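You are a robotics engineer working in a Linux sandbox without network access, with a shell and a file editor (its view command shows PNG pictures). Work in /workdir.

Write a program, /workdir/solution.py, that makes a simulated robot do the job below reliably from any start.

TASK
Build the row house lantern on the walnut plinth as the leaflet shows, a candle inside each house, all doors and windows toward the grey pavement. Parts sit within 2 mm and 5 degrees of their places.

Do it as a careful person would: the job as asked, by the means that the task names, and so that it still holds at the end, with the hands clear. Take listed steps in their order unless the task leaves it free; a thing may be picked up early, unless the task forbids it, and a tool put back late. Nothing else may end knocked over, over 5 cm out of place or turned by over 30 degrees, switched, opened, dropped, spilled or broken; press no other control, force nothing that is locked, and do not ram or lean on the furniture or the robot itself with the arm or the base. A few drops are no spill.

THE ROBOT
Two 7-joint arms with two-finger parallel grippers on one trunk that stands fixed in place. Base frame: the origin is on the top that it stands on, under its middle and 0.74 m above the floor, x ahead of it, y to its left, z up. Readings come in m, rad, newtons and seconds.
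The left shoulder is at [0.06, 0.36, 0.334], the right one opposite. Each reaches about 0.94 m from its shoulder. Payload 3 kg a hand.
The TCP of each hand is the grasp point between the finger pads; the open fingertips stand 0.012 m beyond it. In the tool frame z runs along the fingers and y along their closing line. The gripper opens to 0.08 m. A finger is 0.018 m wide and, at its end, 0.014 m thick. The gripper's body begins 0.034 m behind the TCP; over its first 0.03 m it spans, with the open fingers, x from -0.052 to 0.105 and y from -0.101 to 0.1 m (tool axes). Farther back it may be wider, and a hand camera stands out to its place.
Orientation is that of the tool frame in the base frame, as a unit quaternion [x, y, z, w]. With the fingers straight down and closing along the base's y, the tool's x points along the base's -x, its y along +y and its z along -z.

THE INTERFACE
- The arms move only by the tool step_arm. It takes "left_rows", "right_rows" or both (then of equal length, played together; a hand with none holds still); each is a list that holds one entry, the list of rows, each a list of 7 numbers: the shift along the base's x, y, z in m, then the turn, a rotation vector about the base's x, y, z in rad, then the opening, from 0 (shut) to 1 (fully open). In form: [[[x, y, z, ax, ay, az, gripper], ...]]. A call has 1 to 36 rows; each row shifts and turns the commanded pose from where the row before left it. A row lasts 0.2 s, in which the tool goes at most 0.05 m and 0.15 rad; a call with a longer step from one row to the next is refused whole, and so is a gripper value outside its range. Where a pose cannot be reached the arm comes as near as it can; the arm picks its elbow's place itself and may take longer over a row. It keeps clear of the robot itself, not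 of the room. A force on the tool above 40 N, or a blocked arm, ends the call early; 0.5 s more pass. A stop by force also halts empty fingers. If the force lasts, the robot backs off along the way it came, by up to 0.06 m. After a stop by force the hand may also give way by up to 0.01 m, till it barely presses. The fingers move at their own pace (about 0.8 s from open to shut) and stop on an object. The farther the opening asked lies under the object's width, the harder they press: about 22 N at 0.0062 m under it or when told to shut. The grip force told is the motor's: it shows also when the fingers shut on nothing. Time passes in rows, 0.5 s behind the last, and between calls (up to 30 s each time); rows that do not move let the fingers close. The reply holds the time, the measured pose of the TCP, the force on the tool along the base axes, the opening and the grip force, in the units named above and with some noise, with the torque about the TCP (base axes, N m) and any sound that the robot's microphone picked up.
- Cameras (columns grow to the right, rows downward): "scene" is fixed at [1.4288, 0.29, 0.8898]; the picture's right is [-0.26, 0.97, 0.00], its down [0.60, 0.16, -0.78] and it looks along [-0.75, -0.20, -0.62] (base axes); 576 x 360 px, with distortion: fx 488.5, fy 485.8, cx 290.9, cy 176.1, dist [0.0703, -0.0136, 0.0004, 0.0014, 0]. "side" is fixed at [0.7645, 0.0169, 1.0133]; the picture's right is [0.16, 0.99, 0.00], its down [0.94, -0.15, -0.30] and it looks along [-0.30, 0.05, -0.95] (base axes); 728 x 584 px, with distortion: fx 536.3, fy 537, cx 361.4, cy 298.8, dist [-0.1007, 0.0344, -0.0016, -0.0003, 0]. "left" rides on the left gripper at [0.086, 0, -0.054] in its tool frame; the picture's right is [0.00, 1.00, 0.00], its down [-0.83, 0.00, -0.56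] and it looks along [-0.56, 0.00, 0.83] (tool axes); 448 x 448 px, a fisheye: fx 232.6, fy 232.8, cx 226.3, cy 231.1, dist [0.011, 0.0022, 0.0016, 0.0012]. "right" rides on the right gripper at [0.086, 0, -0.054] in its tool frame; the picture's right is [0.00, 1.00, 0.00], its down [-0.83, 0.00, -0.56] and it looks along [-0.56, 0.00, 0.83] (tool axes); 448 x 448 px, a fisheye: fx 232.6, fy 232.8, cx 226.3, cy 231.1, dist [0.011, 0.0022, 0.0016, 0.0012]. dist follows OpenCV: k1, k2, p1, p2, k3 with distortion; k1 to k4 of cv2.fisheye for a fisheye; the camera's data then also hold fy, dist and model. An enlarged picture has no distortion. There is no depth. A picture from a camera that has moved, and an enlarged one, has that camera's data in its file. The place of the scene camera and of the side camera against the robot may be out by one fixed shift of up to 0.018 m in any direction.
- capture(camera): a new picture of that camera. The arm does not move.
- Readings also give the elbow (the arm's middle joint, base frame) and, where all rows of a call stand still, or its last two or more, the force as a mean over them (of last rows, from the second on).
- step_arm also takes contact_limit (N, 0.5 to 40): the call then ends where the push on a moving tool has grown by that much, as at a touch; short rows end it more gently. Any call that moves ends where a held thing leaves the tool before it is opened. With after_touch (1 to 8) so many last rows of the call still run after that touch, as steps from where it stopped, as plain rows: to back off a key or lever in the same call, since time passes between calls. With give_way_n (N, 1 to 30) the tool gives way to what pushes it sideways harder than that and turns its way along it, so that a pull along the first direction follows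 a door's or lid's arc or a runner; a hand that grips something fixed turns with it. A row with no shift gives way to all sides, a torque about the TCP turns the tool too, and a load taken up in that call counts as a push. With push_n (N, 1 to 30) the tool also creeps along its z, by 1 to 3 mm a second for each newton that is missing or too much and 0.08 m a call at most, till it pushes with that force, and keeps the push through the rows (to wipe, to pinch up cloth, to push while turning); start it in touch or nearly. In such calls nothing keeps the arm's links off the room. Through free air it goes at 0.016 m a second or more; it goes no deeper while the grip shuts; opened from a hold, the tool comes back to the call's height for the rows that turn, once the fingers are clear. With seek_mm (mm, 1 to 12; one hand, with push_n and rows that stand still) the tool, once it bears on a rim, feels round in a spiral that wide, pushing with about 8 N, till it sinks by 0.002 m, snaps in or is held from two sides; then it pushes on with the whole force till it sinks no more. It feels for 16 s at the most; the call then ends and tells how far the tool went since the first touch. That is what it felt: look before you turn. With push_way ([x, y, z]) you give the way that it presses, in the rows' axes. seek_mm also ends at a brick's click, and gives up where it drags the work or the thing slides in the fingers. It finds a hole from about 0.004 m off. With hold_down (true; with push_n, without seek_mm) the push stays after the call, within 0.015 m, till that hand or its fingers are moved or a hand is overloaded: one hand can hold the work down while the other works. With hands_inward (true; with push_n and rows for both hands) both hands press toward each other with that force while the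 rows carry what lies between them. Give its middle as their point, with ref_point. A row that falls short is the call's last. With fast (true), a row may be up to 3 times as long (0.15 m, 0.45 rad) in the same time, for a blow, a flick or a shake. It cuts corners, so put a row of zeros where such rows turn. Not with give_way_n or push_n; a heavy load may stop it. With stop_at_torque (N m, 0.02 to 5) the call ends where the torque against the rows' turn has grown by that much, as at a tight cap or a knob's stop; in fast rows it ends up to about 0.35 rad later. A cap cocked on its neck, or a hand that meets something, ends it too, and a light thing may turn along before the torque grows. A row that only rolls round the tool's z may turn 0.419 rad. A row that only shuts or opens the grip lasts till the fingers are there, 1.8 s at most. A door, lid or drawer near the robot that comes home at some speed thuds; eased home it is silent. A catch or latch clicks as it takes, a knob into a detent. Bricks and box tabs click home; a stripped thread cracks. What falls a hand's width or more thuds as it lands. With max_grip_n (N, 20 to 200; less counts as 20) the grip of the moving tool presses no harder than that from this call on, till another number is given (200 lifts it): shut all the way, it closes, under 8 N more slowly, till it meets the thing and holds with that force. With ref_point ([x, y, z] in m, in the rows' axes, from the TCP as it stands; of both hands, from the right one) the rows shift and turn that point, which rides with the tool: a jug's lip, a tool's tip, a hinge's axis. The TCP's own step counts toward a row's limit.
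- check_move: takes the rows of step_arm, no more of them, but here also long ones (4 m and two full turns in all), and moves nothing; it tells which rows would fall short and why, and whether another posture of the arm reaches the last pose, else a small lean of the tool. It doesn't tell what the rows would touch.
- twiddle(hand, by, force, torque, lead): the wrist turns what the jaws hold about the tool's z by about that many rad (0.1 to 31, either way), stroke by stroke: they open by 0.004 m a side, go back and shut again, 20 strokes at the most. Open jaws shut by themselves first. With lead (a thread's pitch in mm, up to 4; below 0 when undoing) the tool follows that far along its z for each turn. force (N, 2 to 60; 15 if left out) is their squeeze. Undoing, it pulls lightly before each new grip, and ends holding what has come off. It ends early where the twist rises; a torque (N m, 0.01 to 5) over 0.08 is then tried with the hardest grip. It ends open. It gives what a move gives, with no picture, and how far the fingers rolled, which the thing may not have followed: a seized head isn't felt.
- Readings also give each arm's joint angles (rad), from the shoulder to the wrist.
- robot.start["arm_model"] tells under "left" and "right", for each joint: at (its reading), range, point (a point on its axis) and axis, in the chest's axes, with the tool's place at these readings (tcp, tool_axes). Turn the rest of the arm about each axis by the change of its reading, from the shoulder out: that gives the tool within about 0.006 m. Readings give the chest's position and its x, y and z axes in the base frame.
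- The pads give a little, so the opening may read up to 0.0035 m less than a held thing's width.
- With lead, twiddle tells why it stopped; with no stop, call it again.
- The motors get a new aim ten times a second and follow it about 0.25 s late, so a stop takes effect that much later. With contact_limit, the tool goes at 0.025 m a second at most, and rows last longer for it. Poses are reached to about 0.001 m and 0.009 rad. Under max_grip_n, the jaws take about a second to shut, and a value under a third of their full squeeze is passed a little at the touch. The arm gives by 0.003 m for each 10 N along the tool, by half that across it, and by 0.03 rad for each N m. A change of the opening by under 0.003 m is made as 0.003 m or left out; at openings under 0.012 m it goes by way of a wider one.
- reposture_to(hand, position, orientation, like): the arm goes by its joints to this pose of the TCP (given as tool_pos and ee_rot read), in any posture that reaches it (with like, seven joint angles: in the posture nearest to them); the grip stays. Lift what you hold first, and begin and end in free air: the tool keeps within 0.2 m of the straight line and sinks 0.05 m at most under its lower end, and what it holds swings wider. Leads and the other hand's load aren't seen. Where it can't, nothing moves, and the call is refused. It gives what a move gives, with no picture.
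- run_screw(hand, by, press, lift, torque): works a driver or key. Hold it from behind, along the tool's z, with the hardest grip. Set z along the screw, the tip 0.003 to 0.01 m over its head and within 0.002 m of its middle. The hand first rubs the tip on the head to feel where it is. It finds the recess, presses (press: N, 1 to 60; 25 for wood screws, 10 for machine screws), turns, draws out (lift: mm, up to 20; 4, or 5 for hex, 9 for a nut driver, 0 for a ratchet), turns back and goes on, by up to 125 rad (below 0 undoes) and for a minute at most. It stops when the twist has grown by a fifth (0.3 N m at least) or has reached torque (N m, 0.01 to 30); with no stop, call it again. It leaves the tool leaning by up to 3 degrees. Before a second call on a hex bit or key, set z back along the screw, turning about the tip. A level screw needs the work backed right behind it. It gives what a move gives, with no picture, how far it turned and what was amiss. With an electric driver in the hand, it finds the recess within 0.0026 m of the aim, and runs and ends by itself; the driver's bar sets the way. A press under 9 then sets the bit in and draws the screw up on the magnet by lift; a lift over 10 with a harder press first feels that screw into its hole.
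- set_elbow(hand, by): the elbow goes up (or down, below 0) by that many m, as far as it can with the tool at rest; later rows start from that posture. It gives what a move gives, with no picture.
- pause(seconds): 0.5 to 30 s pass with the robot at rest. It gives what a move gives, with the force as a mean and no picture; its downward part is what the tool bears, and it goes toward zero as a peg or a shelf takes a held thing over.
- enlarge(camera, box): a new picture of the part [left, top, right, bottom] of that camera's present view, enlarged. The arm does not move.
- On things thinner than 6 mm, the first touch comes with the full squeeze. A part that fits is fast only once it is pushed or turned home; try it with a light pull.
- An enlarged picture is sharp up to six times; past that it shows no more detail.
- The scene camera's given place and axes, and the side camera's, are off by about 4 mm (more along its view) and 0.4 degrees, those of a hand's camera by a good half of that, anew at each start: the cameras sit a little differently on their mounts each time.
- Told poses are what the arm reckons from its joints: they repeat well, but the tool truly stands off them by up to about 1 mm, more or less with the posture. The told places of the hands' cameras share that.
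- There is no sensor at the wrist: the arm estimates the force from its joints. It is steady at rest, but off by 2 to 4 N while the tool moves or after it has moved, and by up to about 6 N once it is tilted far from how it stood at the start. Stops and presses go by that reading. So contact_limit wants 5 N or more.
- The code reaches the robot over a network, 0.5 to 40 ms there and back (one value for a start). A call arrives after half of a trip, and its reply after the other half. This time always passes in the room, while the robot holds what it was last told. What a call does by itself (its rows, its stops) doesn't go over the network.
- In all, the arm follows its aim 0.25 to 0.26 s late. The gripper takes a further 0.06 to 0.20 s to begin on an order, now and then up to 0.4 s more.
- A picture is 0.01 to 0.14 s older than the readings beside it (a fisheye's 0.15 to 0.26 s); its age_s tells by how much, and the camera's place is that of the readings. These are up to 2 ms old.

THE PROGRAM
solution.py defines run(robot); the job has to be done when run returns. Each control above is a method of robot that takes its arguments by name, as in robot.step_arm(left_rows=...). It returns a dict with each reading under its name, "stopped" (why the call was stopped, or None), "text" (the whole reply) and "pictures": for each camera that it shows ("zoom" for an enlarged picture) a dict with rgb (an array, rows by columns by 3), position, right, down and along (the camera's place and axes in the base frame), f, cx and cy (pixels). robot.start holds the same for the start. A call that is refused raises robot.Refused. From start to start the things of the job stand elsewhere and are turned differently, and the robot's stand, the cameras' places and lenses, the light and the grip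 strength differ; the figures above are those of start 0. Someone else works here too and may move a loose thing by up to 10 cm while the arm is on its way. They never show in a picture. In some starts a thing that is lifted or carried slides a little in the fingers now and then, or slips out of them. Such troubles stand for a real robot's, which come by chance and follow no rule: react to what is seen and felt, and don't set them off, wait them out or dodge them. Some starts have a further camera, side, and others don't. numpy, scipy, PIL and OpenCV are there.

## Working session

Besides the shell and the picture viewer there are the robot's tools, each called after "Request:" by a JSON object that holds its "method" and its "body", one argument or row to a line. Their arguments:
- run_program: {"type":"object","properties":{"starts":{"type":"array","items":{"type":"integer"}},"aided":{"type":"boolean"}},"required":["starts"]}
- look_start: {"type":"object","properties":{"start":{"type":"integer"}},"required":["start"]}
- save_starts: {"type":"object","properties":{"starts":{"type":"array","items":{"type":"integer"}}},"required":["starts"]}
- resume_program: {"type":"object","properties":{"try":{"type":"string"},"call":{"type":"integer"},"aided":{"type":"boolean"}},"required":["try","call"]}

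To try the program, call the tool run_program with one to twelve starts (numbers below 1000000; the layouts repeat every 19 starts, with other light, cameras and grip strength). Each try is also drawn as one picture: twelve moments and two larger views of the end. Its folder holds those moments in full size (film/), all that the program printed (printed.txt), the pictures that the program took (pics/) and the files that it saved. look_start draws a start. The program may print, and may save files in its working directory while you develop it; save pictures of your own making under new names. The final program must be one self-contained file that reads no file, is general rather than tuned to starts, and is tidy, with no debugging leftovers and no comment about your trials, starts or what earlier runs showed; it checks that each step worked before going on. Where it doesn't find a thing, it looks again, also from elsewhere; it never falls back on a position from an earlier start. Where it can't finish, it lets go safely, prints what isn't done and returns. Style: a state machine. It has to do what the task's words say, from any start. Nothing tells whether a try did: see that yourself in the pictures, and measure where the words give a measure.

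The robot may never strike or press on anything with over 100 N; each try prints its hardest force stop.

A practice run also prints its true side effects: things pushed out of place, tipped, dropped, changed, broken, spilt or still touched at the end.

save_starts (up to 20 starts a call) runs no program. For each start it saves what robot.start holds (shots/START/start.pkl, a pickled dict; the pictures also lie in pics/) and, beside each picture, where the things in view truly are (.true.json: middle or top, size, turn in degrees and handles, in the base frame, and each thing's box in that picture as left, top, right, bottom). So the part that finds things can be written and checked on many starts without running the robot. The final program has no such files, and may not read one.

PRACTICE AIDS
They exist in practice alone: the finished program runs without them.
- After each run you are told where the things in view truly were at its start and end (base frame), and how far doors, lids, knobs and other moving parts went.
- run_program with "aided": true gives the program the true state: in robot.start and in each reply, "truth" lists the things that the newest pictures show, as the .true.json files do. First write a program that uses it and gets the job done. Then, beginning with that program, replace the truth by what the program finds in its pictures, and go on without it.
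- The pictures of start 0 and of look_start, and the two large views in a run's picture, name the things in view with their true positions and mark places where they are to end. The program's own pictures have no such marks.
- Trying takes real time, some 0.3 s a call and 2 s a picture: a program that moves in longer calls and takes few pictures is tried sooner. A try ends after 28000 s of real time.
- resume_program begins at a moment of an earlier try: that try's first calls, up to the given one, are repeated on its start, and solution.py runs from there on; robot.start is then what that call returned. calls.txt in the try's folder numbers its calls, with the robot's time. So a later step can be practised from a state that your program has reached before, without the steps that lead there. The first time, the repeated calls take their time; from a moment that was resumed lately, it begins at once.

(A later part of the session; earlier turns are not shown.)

```bash
cd /workdir/dev; cat x_log.py; cat t_st.py; cat build.py
```

```text
import pickle as _pk, time as _time, traceback as _tb
_OUT=[]
def _say(*a): print('   ',*a)
class _Log:
    def __init__(s,robot): s.r=robot; s.start=robot.start; s.Refused=robot.Refused; s.log=[]; s.n=0; s.t=0; s.truth={}
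    def __getattr__(s,name):
        f=getattr(s.r,name)
        def call(**kw):
            s.n+=1; t=_time.time()
            try: rep=f(**kw)
            except s.Refused as e: s.log.append((name,kw,str(e),0)); raise
            c=dict(rep); c['pictures']={k:{a:b for a,b in v.items() if a!='rgb'} for k,v in rep.get('pictures',{}).items()}
            s.t=rep.get('time',s.t); s.last=rep
            if rep.get('stopped'): _say('stopped@%d:'%s.n,str(rep['stopped'])[8:90])
            if name=='check_move' and 'would fall short' in rep['text']: _say('refused way@%d'%s.n)
            s.log.append((name,kw,c,_time.time()-t)); return rep
        return call
def _fs(fit): return 'e%.2f p%.2f s%.0f'%(fit.edges,fit.paint,fit.seen*1e3)
def _err(thing):
    tr=[t for t in (getattr(_ROBOT,'last',{}).get('truth') or [])]
    if not tr: return ''
    t=min(tr,key=lambda t:length(np.array(t['centre'])-thing.centre)); d=(thing.frame[:3,3]-np.array(t['centre']))[:2]*1e3
    if length(d)>30: return ''
    return 'err %.1f %.1f y%.1f'%(*d,0 if thing.kind.spun else wrapped(heading(thing.frame)-t['yaw']*DEG)/DEG)
def _wrap(owner,name,after):
    f=getattr(owner,name) if not isinstance(owner,dict) else owner[name]
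    def g(*a,**k):
        r=f(*a,**k); after(r,*a); return r
    if isinstance(owner,dict): owner[name]=g
    else: setattr(owner,name,g)
_wrap(Builder,'refit',lambda r,b,t,p,*a:_say('refit@%d'%_ROBOT.n,t.kind.name,_fs(r),'moved',((r.thing.frame-t.frame)[:3,3]*1e3).round(1),_err(r.thing)))
_wrap(globals(),'settle_held',lambda r,t,p:_say('held@%d'%_ROBOT.n,_fs(r),'moved',((r.thing.frame-t.frame)[:3,3]@p.tool[:3,:3]*1e3).round(1),'turn %.1f'%(mismatch(r.thing,t.frame)[2]/DEG),_err(r.thing)))
_wrap(Scene,'examine',lambda r,s,k,rests,spot,pics,c:_STATE=='inspect' and _say('examine@%d'%_ROBOT.n,r.thing.kind.name,len(rests),_fs(r),'lead %.0f lean %.0f'%(min(r.lead*1e3,999),lean(r.thing.frame)/DEG),_err(r.thing)))
_wrap(Builder,'follow_build',lambda r,b,*a:_say('build@%d'%_ROBOT.n,r,_err(b.plinth)))
_wrap(Arm,'feel_down',lambda r,a,*x:_say('feel %.1f'%(r*1e3),'force',a.force.round(1)))
#_wrap(globals(),'mismatch',lambda r,*a:_STATE=='verify' and _say('mismatch %.2f %.2f mm %.1f deg'%(r[0]*1e3,r[1]*1e3,r[2]/DEG),((inverse(a[1])@a[0].frame)[:2,3]*1e3).round(1)))
_wrap(Arm,'trim',lambda r,a,e:_say('trim',((a.tool-e)[:3,3]*1e3).round(1)))
def _gauge(b,pictures,f=Builder.gauge):
    e0=b.camera.error; r=f(b,pictures); d=inverse(e0)@b.camera.error; P=r[b.plinth].frame
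    if b.placed:
        _say('gauge@%d'%_ROBOT.n,len(pictures),'views cam',(d[:3,3]*1e3).round(1),(turn_between(np.eye(3),d[:3,:3])/DEG).round(2),'plinth e%.2f'%Fit.of(r[b.plinth],pictures,b.scene.others(b.plinth),MM).edges,_err(r[b.plinth]))
        _say(' '.join('%d(%.1f %.1f z%.1f y%.1f e%.0f)'%(i,*((inverse(P@s.place)@r[b.placed[s]].frame)[:3,3]*1e3),0 if s.kind.spun else heading(inverse(P)@r[b.placed[s]].frame)/DEG,100*Fit.of(r[b.placed[s]],pictures,b.scene.others(b.placed[s]),MM).edges) for i,s in enumerate(b.steps) if b.placed.get(s) in r and len(b.above(s))<2))
    return r
Builder.gauge=_gauge
def _bundle(cam,things,pics):
    n=6+4*len(things)+6*len(pics); F=np.zeros(n); F[:3]=(2*MM)**-2; F[3:6]=(.2*DEG)**-2
    for k,t in enumerate(things): F[6+4*k:10+4*k]=np.array([5*MM,5*MM,1*MM,(.01 if t.kind.spun else 5)*DEG])**-2
    o=6+4*len(things)
    for i in range(len(pics)): F[o+6*i:o+6*i+6]=[(.5*MM)**-2]*3+[(.04*DEG)**-2]*3
    moved=np.zeros(n)
    for reach in (2,1.5,1,.7,.5,.5):
        M=np.diag(F); g=-F*moved
        for i,p in enumerate(pics):
            for k,t in enumerate(things):
                ol=Outline.of(t,p,lambda P:p.shows(P,[c for c in things if c is not t]))
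                if len(ol.points)<8: continue
                off,w=ol.offsets(p,reach*MM); J=np.zeros((len(off),n)); J[:,6+4*k:10+4*k]=ol.leverage(t.centre)[:,[0,1,2,5]]
                J[:,:6]=J[:,o+6*i:o+6*i+6]=-ol.leverage(p.eye)@np.kron(np.eye(2),p.frame[:3,:3]); M+=J.T*w@J; g+=J.T*w@off
        s=np.linalg.solve(M,g); moved+=s
        for k,t in enumerate(things): a=s[6+4*k:10+4*k]; t.frame=nudged(t.frame,np.r_[a[:3],0,0,a[3]],t.centre)
        cam.error=cam.error@pose(s[:3],turn(s[3:6]))
        for i,p in enumerate(pics): a=s[o+6*i:o+6*i+6]; p.told=p.told@cam.error@pose(a[:3],turn(a[3:]))@inverse(cam.error)
    return moved[:6]
def _measure(b):
    cam=b.camera; pics=[]; c=b.plinth.centre+.04*Z
    for az in (-90,-135,180,135,90,45,0,-45):
        if b.go_to([cam.viewpoint(c,heading(b.plinth.frame)+az*DEG,sl*DEG,d) for d in(.3,.36,.45) for sl in(50,40,28)]): pics.append(cam.picture_of(c,.145))
    steps=[s for s in b.steps if s in b.placed and s.kind is not CANDLE]; things=[b.plinth]+[b.placed[s] for s in steps]
    m=_bundle(cam,things,pics); print('MEASURE',len(pics),'views; camera',(m[:3]*1e3).round(1),(m[3:]/DEG).round(2))
    for s in steps:
        e=inverse(b.plinth.frame@s.place)@b.placed[s].frame
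        print('OFF %-20s %d %5.1f %5.1f %5.1f yaw %4.1f'%(s.kind.name,s.panel,*(e[:3,3]*1e3),0 if s.kind.spun else heading(e)/DEG))
_finish=Builder.finish
def _fin(b):
    try:
        if b.placed and not b.arm.load: _measure(b)
    except Exception: _tb.print_exc()
    return _finish(b)
Builder.finish=_fin
_STATE=None; _T0=_time.time(); _SNAP=[]
def _snapshot(b): return dict(n=_ROBOT.n,state=_STATE,things=[(t.kind.name,t.kind is PLINTH,t.frame.copy()) for t in b.scene.things],cams={a.name:(c.error.copy(),c.gains) for a,c in b.cameras.items()},
    load=b.arm and b.arm.load and (b.arm.load.kind.name,b.arm.load.frame.copy()),step=b.step and b.steps.index(b.step),placed={b.steps.index(s):b.scene.things.index(t) for s,t in b.placed.items() if t in b.scene.things})
def _state(name):
    f=getattr(Builder,name)
    def g(b):
        global _STATE
        _STATE=name; _SNAP.append(_snapshot(b)); t=_time.process_time()
        r=f(b); cpu=_time.process_time()-t
        extra=''
        if name=='choose': extra='== %s'%b.step
        if name=='plan' and r is State.APPROACH: s=b.stance; extra='%s final=%s az%.0f tilt%.0f gap%.0f at %s'%(b.arm.name,b.errand.final,hand_azimuth(s.tool)/DEG,np.arcsin(s.tool[2,0])/DEG,s.gap*1e3,inverse(s.grip.frame)[:3,3].round(3))
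        if name=='grasp': extra='gap %.1f'%(b.arm.gap*1e3)
        if name in('survey','take_stock'): extra='%d things'%len(b.scene.things)
        if name=='calibrate': extra='%s %s'%((b.camera.error[:3,3]*1e3).round(1),(turn_between(np.eye(3),b.camera.error[:3,:3])/DEG).round(2))
        if extra or cpu>5: print('%s>%s n%d t%.0f real%.0f cpu%.0f %s'%(name,r.name,_ROBOT.n,_ROBOT.t,_time.time()-_T0,cpu,extra))
        return r
    setattr(Builder,name,g)
for _s in State:
    if _s is not State.DONE: _state(_s.name.lower())
_run=run
def run(robot):
    global _ROBOT
    _ROBOT=p=_Log(robot)
    try: _run(p)
    finally: _pk.dump(dict(start=robot.start,log=p.log,snaps=_SNAP),open('calls.pkl','wb'))
from t_sv import *
r=Run(sys.argv[1])
for lo,hi,j in stock_calls(r)[:int(sys.argv[2])]:
    b=r.at(r.snaps[j]['n']+1); b.scene.things=b.scene.all(TRAY,PLINTH,LEAFLET); b.wides,b.tiles=survey_pics(r,lo,hi,b); b.take_stock()
    bad=[]
    for t in [from_truth(t) for t in b.truth if t['name']!='walnut plinth']:
        m=min([a for a in b.scene.things if a.kind.pads],key=lambda a:length(a.centre-t.centre))
        if not(length(m.centre-t.centre)<4*MM and m.kind is t.kind and lean(m.frame)<.1): bad.append((t.kind.name,m.kind.name,round(length(m.centre-t.centre)*1e3),round(lean(m.frame)/DEG)))
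    print(lo,len(b.scene.things),bad)
import sys,glob
parts=sys.argv[1:] or sorted(glob.glob('/workdir/dev/src/p*.py'))
open('/workdir/solution.py','w').write('\n\n\n'.join(open(p).read().strip('\n') for p in parts)+'\n')
```

```bash
cd /workdir/dev/src; wc -c *.py; cat p0_head.py p2_kit.py p3_world.py
```

```text
 2421 p0_head.py
 7315 p1_mesh.py
 7050 p2_kit.py
 3476 p3_world.py
12806 p4_arm.py
18842 p5_see.py
 7691 p6_find.py
 8510 p7_plan.py
29073 p8_job.py
97184 total
"""Builds the row house lantern on its plinth.

The hand cameras find every thing by fitting a model of its edges and colours to
enlarged pictures.  A planner tests each grip against models of the arms and of all
that stands on the table.  A state machine takes the parts in the leaflet's order:
locate, plan, grasp, carry, seat, verify.
"""
import heapq
import itertools
from collections import Counter
from dataclasses import dataclass
from enum import Enum, auto
from functools import cached_property, lru_cache

import cv2
import numpy as np
from scipy.linalg import block_diag
from scipy.spatial.transform import Rotation

MM = 1e-3
DEG = np.pi / 180
X, Y, Z = np.eye(3)


# ---------------------------------------------------------------- poses

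def turn(vector):
    """The rotation matrix of a rotation vector."""
    return cv2.Rodrigues(np.asarray(vector, float))[0]


def turn_between(start, end):
    """The rotation vector that takes one rotation matrix to another."""
    return Rotation.from_matrix(end @ start.T).as_rotvec()


def pose(position=(0, 0, 0), rotation=np.eye(3)):
    result = np.eye(4)
    result[:3, :3], result[:3, 3] = rotation, position
    return result


def inverse(frame):
    return pose(-frame[:3, :3].T @ frame[:3, 3], frame[:3, :3].T)


def carry(frame, points):
    """Points given in a frame, as seen from that frame's parent."""
    return points @ frame[:3, :3].T + frame[:3, 3]


def shifted(frame, shift):
    return pose(frame[:3, 3] + shift, frame[:3, :3])


def nudged(frame, step, pivot):
    """A frame shifted by step[:3] and turned by step[3:] about a pivot."""
    rotation = turn(step[3:])
    return pose(pivot + step[:3] + rotation @ (frame[:3, 3] - pivot), rotation @ frame[:3, :3])


def heading(frame):
    return np.arctan2(frame[1, 0] - frame[0, 1], frame[0, 0] + frame[1, 1])


def level(azimuth):
    return np.array([np.cos(azimuth), np.sin(azimuth), 0])


def levelled(frame):
    return pose(frame[:3, 3], turn(heading(frame) * Z))


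def lean(frame):
    """The angle between a frame's z and the vertical."""
    return np.arccos(np.clip(frame[2, 2], -1, 1))


def wrapped(angle):
    return (angle + np.pi) % (2 * np.pi) - np.pi


def length(vectors):
    return np.linalg.norm(vectors, axis=-1)


def unit(vectors):
    return vectors / (length(vectors)[..., None] + 1e-15)


def dots(first, second):
    return np.einsum('...i,...i', first, second)
# ---------------------------------------------------------------- the kit (sizes in mm)

WIDTH, DEPTH = 28, 26
GROUND_HEIGHT, UPPER_HEIGHT = 42, 36
SLAB, PITCH, ROW, DISC = 16, 58.5, 5, 0.4
TREE_PEGS = ((-108, -15, SLAB), (108, -15, SLAB))
FLAT_PEG, MANSARD_PEG = (12, 10, 14), (-8, 12, 27)
TRAY_FLOOR = 5


def facade(x, half, low, high, paint, out=0.3):
    corners = ((-half, low), (half, low), (half, high), (-half, high))
    return patch([(x + a, -DEPTH - out, z) for a, z in corners], paint)


def window(x, half, low, high):
    return [facade(x, half, low + 1, high - 0.5, '-', 0.2),
            facade(x, half + 1.7, low - 2, low + 0.3, 'white', 0.6),
            facade(x, half + 1.7, high, high + 3, 'white', 0.5)]


def peg(x, y, z):
    return lathed([(0, z), (4, z), (4, z + 7.8), (2.8, z + 9), (0, z + 9)], 'pale', x, y, 16)


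def storey(paint, height, front):
    top = height + 5
    return Shape([boxy([(24, 22, 0), (WIDTH, DEPTH, 0), (WIDTH, DEPTH, height), (23.1, 21.1, height),
                  (23.1, 21.1, top - 1.3), (21.8, 19.8, top), (19.3, 17.3, top), (19.3, 17.3, height - 4),
                  (24, 22, height - 4), (24, 22, 0)],
                 f'{paint} {paint} {paint} pale pale pale - - -')] + front)


def ground_floor(paint):
    door = [facade(-13.3, 8, 0.5, 34, 'white'), facade(-13.3, 6, 1, 31, '-', 0.5)]
    return storey(paint, GROUND_HEIGHT, door + window(10.6, 8.2, 14, 33))


def upper_floor(paint):
    return storey(paint, UPPER_HEIGHT, window(-12, 5.4, 9, 28) + window(12, 5.4, 9, 28))


def roof(profile, paint):
    return boxy([(0, 0, 8), (24, 22, 8), (24, 22, 0), (WIDTH, DEPTH, 0)] + profile,
                '- - ' + f'{paint} ' * (len(profile) + 1))


def gable_roof():
    return Shape([roof([(WIDTH, DEPTH, 9), (0.2, DEPTH, 35), (0, 0, 35)], 'navy'),
                  patch([(x, -DEPTH - 0.4, 16.4 + z) for x, z in circle(5, 16)], 'white')])


def flat_roof():
    return Shape([roof([(WIDTH, DEPTH, 14), (0, 0, 14)], 'white'), peg(*FLAT_PEG),
                  block((-WIDTH, WIDTH), (-DEPTH, -20), (14, 20), 'white')])


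def mansard_roof():
    return Shape([roof([(WIDTH, DEPTH, 9), (19.2, DEPTH, 27), (0, 0, 27)], 'slate'), peg(*MANSARD_PEG),
                  facade(-9, 4.2, 10, 21, 'white', 1), facade(9, 4.2, 10, 21, 'white', 1)])


def candle():
    return Shape([lathed([(0, 0), (17.5, 0), (17.5, 16.6), (0, 16.6)], 'white'),
                  lathed([(0, 17), (1.5, 17), (4, 22), (0.8, 31.5), (0, 31.5)], 'yellow', sides=12)])


def chimney_pot():
    return Shape([lathed([(4.5, 0), (7, 0), (7, 18), (8, 18), (8, 22), (4.5, 22), (4.5, 0)],
                         'clay clay clay clay clay -', sides=20)], 1.5 * MM)


def tree():
    return Shape([lathed([(0, 0), (12, 0), (12, 14), (4, 14), (4, 26), (6.5, 26), (13, 33), (13, 48), (3, 64), (0, 64)],
                         '- - - - green green green green green', sides=20)])


def wedge(x, i, j):
    """One of the four corners of the socket at x."""
    def ring(inset, z):
        a, b, leg = 23.1 - inset, 21.1 - inset, 18 - 3.4 * inset
        return [(x + i * u, ROW + j * v, z) for u, v in ((a, b), (a - leg, b), (a, b - leg))][::i * j]
    rings = [ring(0, SLAB), ring(0, SLAB + 3.8), ring(1.2, SLAB + 5)]
    return loft([[np.mean(rings[0], 0)] * 3, *rings, [np.mean(rings[-1], 0)] * 3], 'pale')


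def plinth():
    rounding = [(1.4, 0), (0.3, 0.5), (0, 1.6), (0, SLAB - 1.6), (0.3, SLAB - 0.5), (1.4, SLAB)]
    lofts = [boxy([(0, 0, 0), *((125 - inset, 45 - inset, z) for inset, z in rounding), (0, 0, SLAB)], 'walnut'),
             block((-87.3, 87.3), (-42.2, -25.2), (SLAB, SLAB + 1.3), 'grey')]
    for x in (-PITCH, 0, PITCH):
        lofts.append(patch([(x + a, ROW + b, SLAB + DISC) for a, b in circle(17.5, 24)], 'yellow'))
        lofts += [wedge(x, i, j) for i in (-1, 1) for j in (-1, 1)]
    return Shape(lofts + [peg(*where) for where in TREE_PEGS], 3 * MM)


def tray():
    """The outside of a tray, and its floor and rims as its bulk."""
    a, b, height = 126, 123, 12
    rims = [block((-a - 1, a + 1), side * np.array([b - 8, b + 1]), (0, height)) for side in (-1, 1)]
    rims += [block(side * np.array([a - 8, a + 1]), (-b - 1, b + 1), (0, height)) for side in (-1, 1)]
    return Shape([block((-a, a), (-b, b), (0, height - 1), 'wood')], 8 * MM,
                 rims + [block((-a, a), (-b, b), (0, TRAY_FLOOR))])


def leaflet():
    """The leaflet's face with its dark view from above, and the board with its stand as its bulk."""
    sheet, panel = (patch([(xs[i], y, zs[j]) for i, j in ((0, 0), (1, 0), (1, 1), (0, 1))], paint)
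                    for xs, y, zs, paint in (((-211, 211), 0, (0, 305), 'white'), ((11, 191), -0.5, (13, 77), '-')))
    return Shape([sheet, panel], 10 * MM, [block((-213, 213), (-1, 40), (0, 308))])


def holds(height, shifts=(), heights=(), across=None):
    """Where the pads may lie, the best first: closing axis (y is 1), shift along the face, height."""
    along = [(0, height)] + [(0, z) for z in heights] + [(s * x, height) for x in shifts for s in (-1, 1)]
    crosswise = [] if across is None else [(0, x, z - height + across) for x, z in along]
    return [(1, x, z) for x, z in along] + crosswise


class Kind:
    """A sort of thing.

    paint is the colour that picks it out, pads says where it may be held, and a spun one is round.
    rests are the turns in which it can lie on a table, the right one first.
    """

    def __init__(self, name, shape, paint, pads=(), rests=((X, 0),), spun=False, width=2 * DEPTH):
        self.name, self.shape, self.paint, self.pads, self.spun = name, shape, paint, pads, spun
        self.rests = [turn(axis * angle * DEG) for axis, angle in rests]
        self.widths = 2 * WIDTH * MM, width * MM


def box_rests(sideways, *more):
    return (X, 0), (Y, sideways), (Y, -sideways), (X, 90), (X, -90), *more


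COLOURS = ('red', 'teal', 'yellow')
GROUND = {paint: Kind(f'{paint} ground floor', ground_floor(paint), paint,
                      holds(33, (11, 19), (37, 22, 10), 33), box_rests(90, (X, 180))) for paint in COLOURS}
UPPER = {paint: Kind(f'{paint} upper floor', upper_floor(paint), paint,
                     holds(27, (11, 19), (31, 18, 10), 27), box_rests(90, (X, 180))) for paint in COLOURS}
GABLE = Kind('gable roof', gable_roof(), 'navy', holds(15, (9,), (18, 21), 12), box_rests(137))
FLAT = Kind('flat roof', flat_roof(), 'white', holds(12.5, (11, 19), (15, 17.5, 7), 12.5), box_rests(90, (X, 175)))
MANSARD = Kind('mansard roof', mansard_roof(), 'slate', holds(17, (10,), (20, 23), 12), box_rests(116, (X, 167)))
CANDLE = Kind('candle', candle(), 'white', holds(17, (), (19.5, 8)), ((Y, 0), (Y, 90), (Y, 139)), True, 35)
CHIMNEY = Kind('chimney pot', chimney_pot(), 'clay', holds(17, (7,), (21, 13, 6)), ((Y, 0), (Y, 87), (Y, 180)), True, 16)
TREE = Kind('tree', tree(), 'green', holds(42, (4,), (47, 36)), ((Y, 0), (Y, 88)), True, 26)
PLINTH = Kind('plinth', plinth(), 'walnut')
TRAY = Kind('tray', tray(), 'wood')
LEAFLET = Kind('leaflet', leaflet(), 'white', rests=((X, -30),))
# ---------------------------------------------------------------- things and the room that they take

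@dataclass(eq=False)
class Thing:
    """A shape at a pose in the base frame."""
    shape: Shape
    frame: np.ndarray
    kind: Kind = None

    @property
    def centre(self):
        return carry(self.frame, self.shape.centre)

    def at(self, frame):
        return Thing(self.shape, frame, self.kind)

    def distance(self, points, reach):
        """How far points lie from the thing, or the reach where they lie farther."""
        local = carry(inverse(self.frame), points)
        result = np.zeros(len(points)) + reach
        near = (np.abs(local - self.shape.centre) - self.shape.half).max(1) < reach
        if near.any():
            result[near] = np.minimum(result[near], self.shape.distance(local[near]))
        return result

    def hides(self, eye, points):
        rays, towards = unit(points - eye), self.centre - eye
        result = length(towards - (rays @ towards)[:, None] * rays) < self.shape.radius
        if result.any():
            back = inverse(self.frame)
            result[result] = self.shape.crossed(carry(back, eye), carry(back, points[result]))
        return result


def clearance(things, points, radii=0.0, reach=20 * MM):
    """The least room between balls and things, up to a reach."""
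    radii = np.zeros(len(points)) + radii
    low, high = (points - radii[:, None]).min(0), (points + radii[:, None]).max(0)
    for thing in things:
        span = np.abs(thing.frame[:3, :3]) @ thing.shape.half + reach
        if (thing.centre + span > low).all() and (thing.centre - span < high).all():
            reach = min(reach, (thing.distance(points, radii + reach) - radii).min())
    return reach


def fixture(lofts, x=0.0, y=0.0):
    return Thing(Shape(lofts, 1.0), pose((x, y, 0)))


def column(profile, x=0.0):
    return lathed([(0, profile[0][1]), *profile, (0, profile[-1][1])], '-', x)


TABLE = fixture([block((-1500, 1500), (-1500, 1500), (-200, 0))])
MAST = fixture([column([(52, 0), (52, 64), (32, 64), (32, 113), (18, 113), (18, 900)]),
                block((-74, 77), (-30, 30), (92, 114)), column([(41, 92), (41, 130)], -74)])
PEDESTAL = column([(105, 0), (105, 140), (76, 140), (76, 260), (90, 260), (90, 760)])

FINGER = Shape([loft([[(x * a, y, z) for x, y in ((1, 0), (1, thick), (-1, thick), (-1, 0))] for a, thick, z in (
    (0, 0, -34), (10.5, 26, -34), (10.5, 26, -24), (9, 14, 1), (9, 14, 12), (0, 0, 12))], '-')], 2.5 * MM)
PALM = Shape([boxy([(0, 0, -125), (32, 102, -125), (32, 102, -85), (20, 102, -45), (18, 100, -34), (0, 0, -34)], '-'),
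              block((-52, -28), (-16, 16), (-80, -43))], 6 * MM)
CAMERA_BODY = Shape([block((78, 112), (-16, 16), (-80, -46)), block((30, 90), (-10, 10), (-100, -70))], 5 * MM)
PAD_CENTRE, WIDE_OPEN = 3.25 * MM, 80 * MM


def finger_frames(gap):
    return [pose(side * gap / 2 * Y, turn(Z * np.pi * (side < 0))) for side in (1, -1)]


def hand_points(gap):
    """Points on the hand's surface in the tool frame; those of the fingers come first."""
    return np.concatenate([carry(frame, FINGER.hull) for frame in finger_frames(gap)] + [PALM.hull, CAMERA_BODY.hull])


def hand_turn(azimuth, tilt=0.0):
    """Fingers down and camera toward an azimuth; a tilt about the closing line raises the camera."""
    return turn(azimuth * Z) @ np.diag([1.0, -1, -1]) @ turn(tilt * Y)


def hand_azimuth(frame):
    return np.arctan2(frame[0, 1], -frame[1, 1])
```

```bash
cd /workdir/dev/src; cat p4_arm.py p7_plan.py
```

```text
# ---------------------------------------------------------------- the arms

ROW_SHIFT, ROW_TURN, ROWS_PER_CALL = 45 * MM, 0.14, 36
JOINT_MARGIN, ELBOW_BEND, WRIST_OFFSET, WRIST_HEIGHT = 0.1, 0.62, 0.088, 0.21
TOUCH = 7
CRUISE_ROOM, LINK_ROOM, LEAST_ROOM = 15 * MM, 8 * MM, 0.8 * MM
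LOOSE, UNSEEN, SAFE_HEIGHT = 0.07, 0.29, 0.42
CLIMBS = np.array([0, 0.03, 0.06, 0.1, 0.16, 0.24, 0.32])
FOREARM = ((0, -0.01, 0.06), (0, 0.075, 0.058), (0.07, 0.085, 0.045), (0.14, 0.065, 0.048),
           (0.21, 0.02, 0.07), (0.3, 0, 0.075))


class Halted(Exception):
    """A move did not get where it was sent."""


@dataclass
class Way:
    """The tool's poses up to a place above the end, those of the descent, and the arm's last posture."""
    lead: list
    descent: list
    posture: np.ndarray

    @property
    def poses(self):
        return self.lead + self.descent


def eased(steps):
    """Shares of a way that begin and end slowly, none of them longer than one of so many steps."""
    count = int(np.ceil(steps)) + 2
    speeds = np.minimum(1, (np.minimum(np.arange(count), np.arange(count)[::-1]) + 0.7) / 2)
    return np.cumsum(speeds) / speeds.sum()


def glide(start, end, swing=None, about=None, shift=ROW_SHIFT):
    """The tool's poses, row by row, from start to end.

    swing is its turn about the vertical; with about, it keeps to an arc round that point.
    """
    if swing is None:
        swing = wrapped(hand_azimuth(end) - hand_azimuth(start))
    rest = Rotation.from_matrix((turn(swing * Z) @ start[:3, :3]).T @ end[:3, :3]).as_rotvec()
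    first, last = start[:3, 3], end[:3, 3]
    span = length(last - first)
    if about is not None:
        near, far = (complex(*(point - about)[:2]) for point in (first, last))
        spiral = np.log(far / near)
        span = np.hypot(abs(spiral) * max(abs(near), abs(far)), last[2] - first[2])
    poses, steps = [], max(span / shift, (abs(swing) + length(rest)) / ROW_TURN)
    for share in eased(steps) if steps > 1e-3 else []:
        position = first + share * (last - first)
        if about is not None:
            point = near * np.exp(share * spiral)
            position[:2] = about[0] + point.real, about[1] + point.imag
        poses.append(pose(position, turn(share * swing * Z) @ start[:3, :3] @ turn(share * rest)))
    return poses


def bulk_points(gap, load):
    """Some points on the hand and on what it holds, in the tool frame."""
    hand = hand_points(gap)[::3]
    return hand if load is None else np.concatenate([hand, carry(load.frame, load.shape.hull[::4])])


def sweeps_clear(things, poses, points, room):
    """Whether points on the tool keep some room from things in each of the poses."""
    return not poses or clearance(things, np.concatenate([carry(frame, points) for frame in poses]), reach=room) >= room


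class Arm:
    """One arm: its readings, a model of its joints and links, and its moves."""

    def __init__(self, robot, name):
        self.robot, self.name = robot, name
        model = robot.start['arm_model'][name]
        chest = pose(robot.start['chest position'], np.array(robot.start['chest axes']).T)
        self.zero, self.limits = np.array(model['at']), np.array(model['range'])
        self.limits[3, 0] = ELBOW_BEND - JOINT_MARGIN
        self.pivots = carry(chest, np.array(model['point']))
        self.axes = unit(np.array(model['axis'])) @ chest[:3, :3].T
        self.home = chest @ pose(model['tcp'], np.array(model['tool_axes']).T)
        self.twists = np.zeros((7, 4, 4))
        self.twists[:, :3, :3] = np.cross(np.eye(3), self.axes[:, None])
        self.twists[:, :3, 3] = np.cross(self.pivots, self.axes)
        self.base = self.pivots[0] * (1, 1, 0)
        self.pedestal = fixture([PEDESTAL], *self.base[:2])
        self.span = length(self.chain(np.eye(7)[3] * ELBOW_BEND)[1][5] - self.pivots[1])
        self.read(robot.start)
        self.order = min(self.gap, WIDE_OPEN)
        self.load = None

    def read(self, reply):
        rotation = Rotation.from_quat(reply[self.name + '_ee_rot']).as_matrix()
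        self.tool = pose(reply[self.name + '_tool_pos'], rotation)
        self.joints = np.array(reply[self.name + '_joint angles'])
        self.gap = reply[self.name + '_finger_gap']
        self.force = np.array(reply[self.name + '_contact_force'])
        return reply['stopped'] if 'stopped' in reply else None

    # -- the model

    def chain(self, joints):
        """The tool's pose and the joints' pivots and axes in a posture."""
        angles = (joints - self.zero)[:, None, None]
        frames = np.eye(4) + np.sin(angles) * self.twists + (1 - np.cos(angles)) * self.twists @ self.twists
        for i in range(1, 7):
            frames[i] = frames[i - 1] @ frames[i]
        pivots = (frames[:, :3, :3] @ self.pivots[..., None])[..., 0] + frames[:, :3, 3]
        return frames[6] @ self.home, pivots, (frames[:, :3, :3] @ self.axes[..., None])[..., 0]

    def follow(self, joints, poses):
        """The postures that the arm takes along poses, or None where it would near a limit.

        The margin to the limits grows along the way, as the forecast gets less sure.
        """
        first, postures = joints, []
        for target in poses:
            margin = min(JOINT_MARGIN, 0.015 + 0.003 * len(postures))
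            low = np.minimum(self.limits[:, 0] + margin, first - 0.02)
            high = np.maximum(self.limits[:, 1] - margin, first + 0.02)
            before = joints
            for share in (0.5, 1, 1):
                tool, pivots, axes = self.chain(joints)
                error = np.append(target[:3, 3] - tool[:3, 3], cv2.Rodrigues(target[:3, :3] @ tool[:3, :3].T)[0])
                effect = np.hstack([np.cross(axes, tool[:3, 3] - pivots), axes])
                joints = joints + effect @ np.linalg.solve(effect.T @ effect + 1e-7 * np.eye(6), share * error)
            if (joints < low).any() or (joints > high).any() or np.abs(joints - before).max() > 0.45:
                return None
            postures.append(joints)
        return postures

    def links(self, joints):
        """Balls that enclose the links from the elbow to the flange: centres and radii."""
        tool, pivots, axes = self.chain(joints)
        elbow, wrist, back = pivots[3], pivots[5], -tool[:3, 2]
        inward, upward = -np.sign(self.base[1]) * axes[5], np.sign(axes[4] @ (elbow - wrist)) * axes[4]
        balls = [(elbow, 0.11), (pivots[6], 0.058), (pivots[6] + 0.05 * back, 0.05),
                 (tool[:3, 3] + 0.13 * back, 0.06), (tool[:3, 3] + 0.17 * back, 0.05)]
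        balls += [(wrist + along * upward + aside * inward, radius) for along, aside, radius in FOREARM]
        return tuple(np.array(column) for column in zip(*balls))

    def links_clear(self, postures, things):
        if not postures:
            return True
        centres, radii = (np.concatenate(column) for column in zip(*map(self.links, postures)))
        return clearance([thing for thing in things if thing is not self.pedestal], centres, radii) >= LINK_ROOM

    def route(self, joints, start, end, things, gap, load=None, ceiling=LOOSE, room=LEAST_ROOM):
        """A free way up, across above a ceiling and down with some room round the hand, or None."""
        hand, laden = bulk_points(gap, None), bulk_points(gap, load)
        swing = wrapped(hand_azimuth(end) - hand_azimuth(start))
        base = ceiling + CRUISE_ROOM - min(carry(frame, laden)[:, 2].min() - frame[2, 3] for frame in (start, end))
        heights = np.unique(np.maximum(base + CLIMBS, min(start[2, 3], end[2, 3])))
        for swing in (swing, swing - 2 * np.pi * np.sign(swing)):
            for height in heights:
                first, last = (shifted(frame, max(0, height - frame[2, 3]) * Z) for frame in (start, end))
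                up, across, down = glide(start, first), glide(first, last, swing, self.base), glide(last, end)
                if not sweeps_clear(things, across, laden, CRUISE_ROOM):
                    continue
                postures = self.follow(joints, up + across + down)
                if postures is None or not self.links_clear(postures[-1:], things):
                    break
                if not sweeps_clear(things, down, hand, room):
                    return None
                if self.links_clear(postures[len(up):], things):
                    return Way(up + across, down, postures[-1] if postures else joints)
        return None

    def reaches(self, tool):
        """Whether the wrist can come near enough to a pose of the tool."""
        x, y, z = carry(inverse(tool), self.pivots[1])
        return np.hypot(np.hypot(x, y) - WRIST_OFFSET, z + WRIST_HEIGHT) < self.span

    def bearing(self, point):
        return np.arctan2(*(point[:2] - self.base[:2])[::-1])

    def postures(self, point):
        """The azimuths and elbow swings from which a point may be worked at, the plainest first."""
        azimuth = np.clip(self.bearing(point), -60 * DEG, 60 * DEG)
        return [(azimuth, swing * DEG * np.sign(self.base[1])) for swing in (0, 50, 90, -50)]

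    def easy_posture(self, azimuth, swing=0.0):
        """A high posture that points toward an azimuth and has the elbow swung to one side."""
        hand, joints = np.sign(self.axes[0, 2]), np.array([0, 0.27, 0, 1.55, 0, np.pi - 1.82, 0])
        upright = self.chain(joints)[0]
        for _ in range(round(abs(swing) / 0.1)):
            joints = self.follow(joints + 0.1 * np.sign(swing) * hand * np.array([1, 0, -1, 0, 0, 0, 0]), [upright])[0]
        return joints + azimuth * hand * np.eye(7)[0]

    # -- the moves

    def rows(self, poses):
        return [[*(after[:3, 3] - before[:3, 3]), *turn_between(before[:3, :3], after[:3, :3]), self.order / WIDE_OPEN]
                for before, after in zip([self.tool] + poses, poses)]

    def play(self, rows, **guards):
        """Plays rows; returns why they were stopped, or None."""
        for chunk in np.array_split(rows, -(-len(rows) // ROWS_PER_CALL)) if rows else ():
            stopped = self.read(self.robot.step_arm(**{self.name + '_rows': [chunk.tolist()]}, **guards))
            if stopped:
                return stopped
        return None

    def drive(self, poses):
        """Moves along poses, all the way."""
        stopped = self.play(self.rows(poses))
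        if stopped or poses and length(self.tool[:3, 3] - poses[-1][:3, 3]) > 8 * MM:
            raise Halted(stopped or 'the arm fell short')

    def feel_down(self, end, last_bit):
        """Feels its way down to a pose, slowly over the last bit; returns how far above it the tool stops."""
        for height, shift in ((last_bit, 10 * MM), (0, 2 * MM)):
            if self.play(self.rows(glide(self.tool, shifted(end, height * Z), shift=shift)), contact_limit=TOUCH):
                break
        return self.tool[2, 3] - end[2, 3]

    def trim(self, end):
        """Nudges the tool sideways until it stands exactly over a pose."""
        for near_enough in np.linspace(0.25, 0.5, 14) * MM:
            error = (end - self.tool)[:3, 3] * (1, 1, 0)
            if length(error) < near_enough or self.play(self.rows([shifted(self.tool, 0.6 * error)])):
                break

    def can_drive(self, poses):
        rows = self.rows(poses[::-1 - len(poses) // ROWS_PER_CALL][::-1])
        return not rows or 'would fall short' not in self.robot.check_move(**{self.name + '_rows': [rows]})['text']

    def grip(self, gap):
        self.order = min(gap, WIDE_OPEN)
        self.play([[0] * 6 + [self.order / WIDE_OPEN]])

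    def settle(self):
        self.read(self.robot.pause(seconds=0.5))

    def lift(self, rise):
        self.play(self.rows(glide(self.tool, shifted(self.tool, rise * Z))))

    def stand(self, azimuth, swing=0.0):
        """Rises clear of everything and goes into an easy posture."""
        first = self.bearing(self.tool[:3, 3])
        if self.tool[2, 3] < SAFE_HEIGHT - 0.05:
            self.lift(max(0, UNSEEN - self.tool[2, 3]))
            high = self.base + np.clip(length((self.tool[:3, 3] - self.base)[:2]), 0.45, 0.6) * level(first) + SAFE_HEIGHT * Z
            ways = [glide(self.tool, pose(high, turn(twist * Z) @ self.tool[:3, :3])) for twist in (0, 0.5, -0.5)]
            self.play(self.rows(next((way for way in ways if self.follow(self.joints, way)), ways[0])))
        for step in np.linspace(first, azimuth, 2 + int(abs(azimuth - first) / (75 * DEG)))[1:]:
            joints = self.easy_posture(step, swing)
            tool = self.chain(joints)[0]
            stopped = self.read(self.robot.reposture_to(
                hand=self.name, position=tool[:3, 3].tolist(), like=joints.tolist(),
                orientation=Rotation.from_matrix(tool[:3, :3]).as_quat().tolist()))
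            if stopped:
                raise Halted(stopped)
# ---------------------------------------------------------------- planning grips

MAX_LEAN = 62 * DEG
MARGINS, AMPLE = ((6 * MM, 0.0), (3.5 * MM, 1.0), (2 * MM, 2.5)), 3 * MM


@dataclass(eq=False)
class Grip:
    """How the fingers hold a part: the tool's pose in the part's frame."""
    kind: Kind
    frame: np.ndarray
    width: float
    cost: float = 0.0

    @property
    def load(self):
        return Thing(self.kind.shape, inverse(self.frame), self.kind)


def grips(kind):
    for rank, (axis, shift, height) in enumerate(kind.pads):
        centre = np.array([shift, 0, height] if axis else [0, shift, height]) * MM
        for azimuth in (0,) if kind.spun else (0, 180) if axis else (90, -90):
            for tilt in range(-180, 180, 10):
                rotation = hand_turn(azimuth * DEG, tilt * DEG)
                yield Grip(kind, pose(centre - PAD_CENTRE * rotation[:, 2], rotation), kind.widths[axis], 0.6 * rank)


def spins(kind, frame):
    """The poses in which a part is just as it is in this one."""
    if not kind.spun:
        return [frame]
    first = np.arctan2(frame[2, 1], frame[2, 0]) if lean(frame) > 10 * DEG else -heading(frame)
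    return [frame @ pose(rotation=turn((first + angle * DEG) * Z)) for angle in range(0, 360, 12)]


def hovers(tool):
    """Poses above one of the tool from which the camera sees past a held part to where it goes."""
    tilt = np.arcsin(tool[2, 0])
    back = np.clip(60 * MM * np.tan(min(37 * DEG + tilt, 80 * DEG)), 0, 80 * MM) * level(hand_azimuth(tool))
    return [shifted(tool, rise * MM * Z - share * back) for rise in (60, 80, 110, 150) for share in (1, 0.5, 1.5, 0)]


@dataclass(eq=False)
class Stance:
    """The hand on a part at one end of a transfer."""
    planner: 'Planner'
    grip: Grip
    frame: np.ndarray
    cost: float

    @property
    def tool(self):
        return self.frame @ self.grip.frame

    @cached_property
    def opening(self):
        """The widest gap for which the fingers have room, with the cost of its tightness; or None."""
        for margin, cost in MARGINS:
            gap = self.grip.width + 2 * margin
            points = carry(self.tool, hand_points(gap))
            room = clearance(self.planner.things, points, reach=AMPLE)
            if room > 0.45 * margin and clearance([self.grip.load.at(self.frame)], points, reach=AMPLE) > 0.45 * margin:
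                return gap, cost + 1.5 * (AMPLE - room) / MM
        return None

    @property
    def gap(self):
        return self.opening[0]

    @cached_property
    def way(self):
        return self.planner.way_to(self.tool, self.gap)

    @cached_property
    def is_allowed(self):
        return self.planner.allows(self.way)

    def amend(self, planner, frame, room):
        """Takes a newly measured pose but keeps the gap; tells whether the hand still gets there."""
        self.frame = frame
        self.way = planner.way_to(self.tool, self.gap, room=room)
        return self.way is not None and planner.allows(self.way)


def cheapest(options):
    """Those of the options (tuples of stances) that the hand has room for and the arm a way to, by cost."""
    queue = [(sum(stance.cost for stance in option), i, False) for i, option in enumerate(options)]
    heapq.heapify(queue)
    while queue:
        cost, i, measured = heapq.heappop(queue)
        if not measured and all(stance.opening for stance in options[i]):
            heapq.heappush(queue, (cost + sum(stance.opening[1] for stance in options[i]), i, True))
        elif measured and all(stance.way for stance in options[i]):
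            yield options[i]


class Planner:
    """Finds grips and ways for one arm among things.

    Given a posture, it supposes the arm to be in it.  With some whim, it tries other grips than the best.
    """

    def __init__(self, arm, things, posture=None, whim=0):
        self.arm, self.things, self.supposed, self.whim = arm, things + [TABLE], posture is not None, whim
        self.joints = arm.easy_posture(*posture) if self.supposed else arm.joints
        self.tool = arm.chain(self.joints)[0] if self.supposed else arm.tool

    def way_to(self, tool, gap, **limits):
        return self.arm.route(self.joints, self.tool, tool, self.things, gap, self.arm.load, **limits)

    def leads_on(self, way, tool, stance, load):
        """Whether a stance can be taken from a pose of the tool at the end of a way."""
        return self.arm.route(way.posture, tool, stance.tool, self.things, stance.gap, load) is not None

    def allows(self, way):
        return self.supposed or self.arm.can_drive(way.poses)

    def visit(self, tools, ceiling, then):
        """A way to the first of these poses that has room round it and leads on to a given stance, or None."""
        arm = self.arm
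        points = bulk_points(arm.gap, arm.load)
        for tool in tools:
            if arm.reaches(tool) and sweeps_clear(self.things, [tool], points, LINK_ROOM):
                way = self.way_to(tool, arm.gap, ceiling=ceiling)
                if way and (then is None or self.leads_on(way, tool, then, arm.load)) and self.allows(way):
                    return way
        return None

    def stances(self, grip, frames):
        for frame in frames:
            tool = frame @ grip.frame
            tilt, roll = np.pi - lean(tool), abs(tool[2, 1])
            if tilt < MAX_LEAN and roll < 0.5 and self.arm.reaches(tool):
                twist = abs(wrapped(hand_azimuth(tool) - self.arm.bearing(tool[:3, 3])))
                yield Stance(self, grip, frame, grip.cost / 2 + tilt / (20 * DEG) + 10 * roll + 0.2 * twist)

    def transfer(self, part, goals, useful):
        """The best stances for taking up a part and putting it at a useful one of the goals, or None."""
        starts, options, dice = spins(part.kind, part.frame), [], np.random.default_rng(self.whim)
        for grip in grips(part.kind):
            grip.cost += min(self.whim, 3) * dice.random()
            picks = list(self.stances(grip, starts))
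            options += itertools.product(picks, self.stances(grip, goals) if picks else ())
        for pick, put in itertools.islice((pair for pair in cheapest(options) if useful(pair[1].frame)), 60):
            if self.leads_on(pick.way, pick.tool, put, pick.grip.load) and pick.is_allowed and put.is_allowed:
                return pick, put
        return None

    def delivery(self, grip, goals, useful):
        """The best stance for putting the held part at a useful one of the goals, and a way to above it; or None."""
        options = [(put,) for put in self.stances(grip, goals)]
        for put in itertools.islice((put for put, in cheapest(options) if useful(put.frame)), 60):
            way = self.visit(hovers(put.tool), LOOSE, put)
            if way and put.is_allowed:
                return put, way
        return None


def anywhere(frame):
    return True


# ---------------------------------------------------------------- the leaflet's steps

@dataclass(eq=False)
class Step:
    """One part's place in the plinth's frame, its panel on the leaflet and the step just under it."""
    panel: int
    kind: Kind
    place: np.ndarray
    under: 'Step' = None

    def __str__(self):
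        return f'the {self.kind.name} of panel {self.panel}'

    @property
    def support(self):
        """The step that this one mates with; None for the plinth."""
        return self.under if self.under and self.under.kind is not CANDLE else None

    def rests_on(self, other):
        return self.under is not None and (self.under is other or self.under.rests_on(other))


def leaflet_steps():
    steps, tops = [], {}

    def add(panel, kind, house, x=0, y=0, z=0):
        place = pose(np.array([(house - 1) * PITCH + x, ROW + y, SLAB + z]) * MM)
        tops[house] = Step(panel, kind, place, tops.get(house))
        steps.append(tops[house])

    eaves = GROUND_HEIGHT + UPPER_HEIGHT
    for house in range(3):
        add(2, CANDLE, house, z=DISC)
    for panel, kinds, height in ((3, GROUND, 0), (4, UPPER, GROUND_HEIGHT)):
        for house, paint in enumerate(COLOURS):
            add(panel, kinds[paint], house, z=height)
    add(5, UPPER['teal'], 1, z=eaves)
    add(6, GABLE, 0, z=eaves)
    add(6, MANSARD, 2, z=eaves)
    add(6, FLAT, 1, z=eaves + UPPER_HEIGHT)
    add(7, CHIMNEY, 2, *MANSARD_PEG + eaves * Z)
    add(7, CHIMNEY, 1, *FLAT_PEG + (eaves + UPPER_HEIGHT) * Z)
    return steps + [Step(8, TREE, pose(np.array(where) * MM)) for where in TREE_PEGS]
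```

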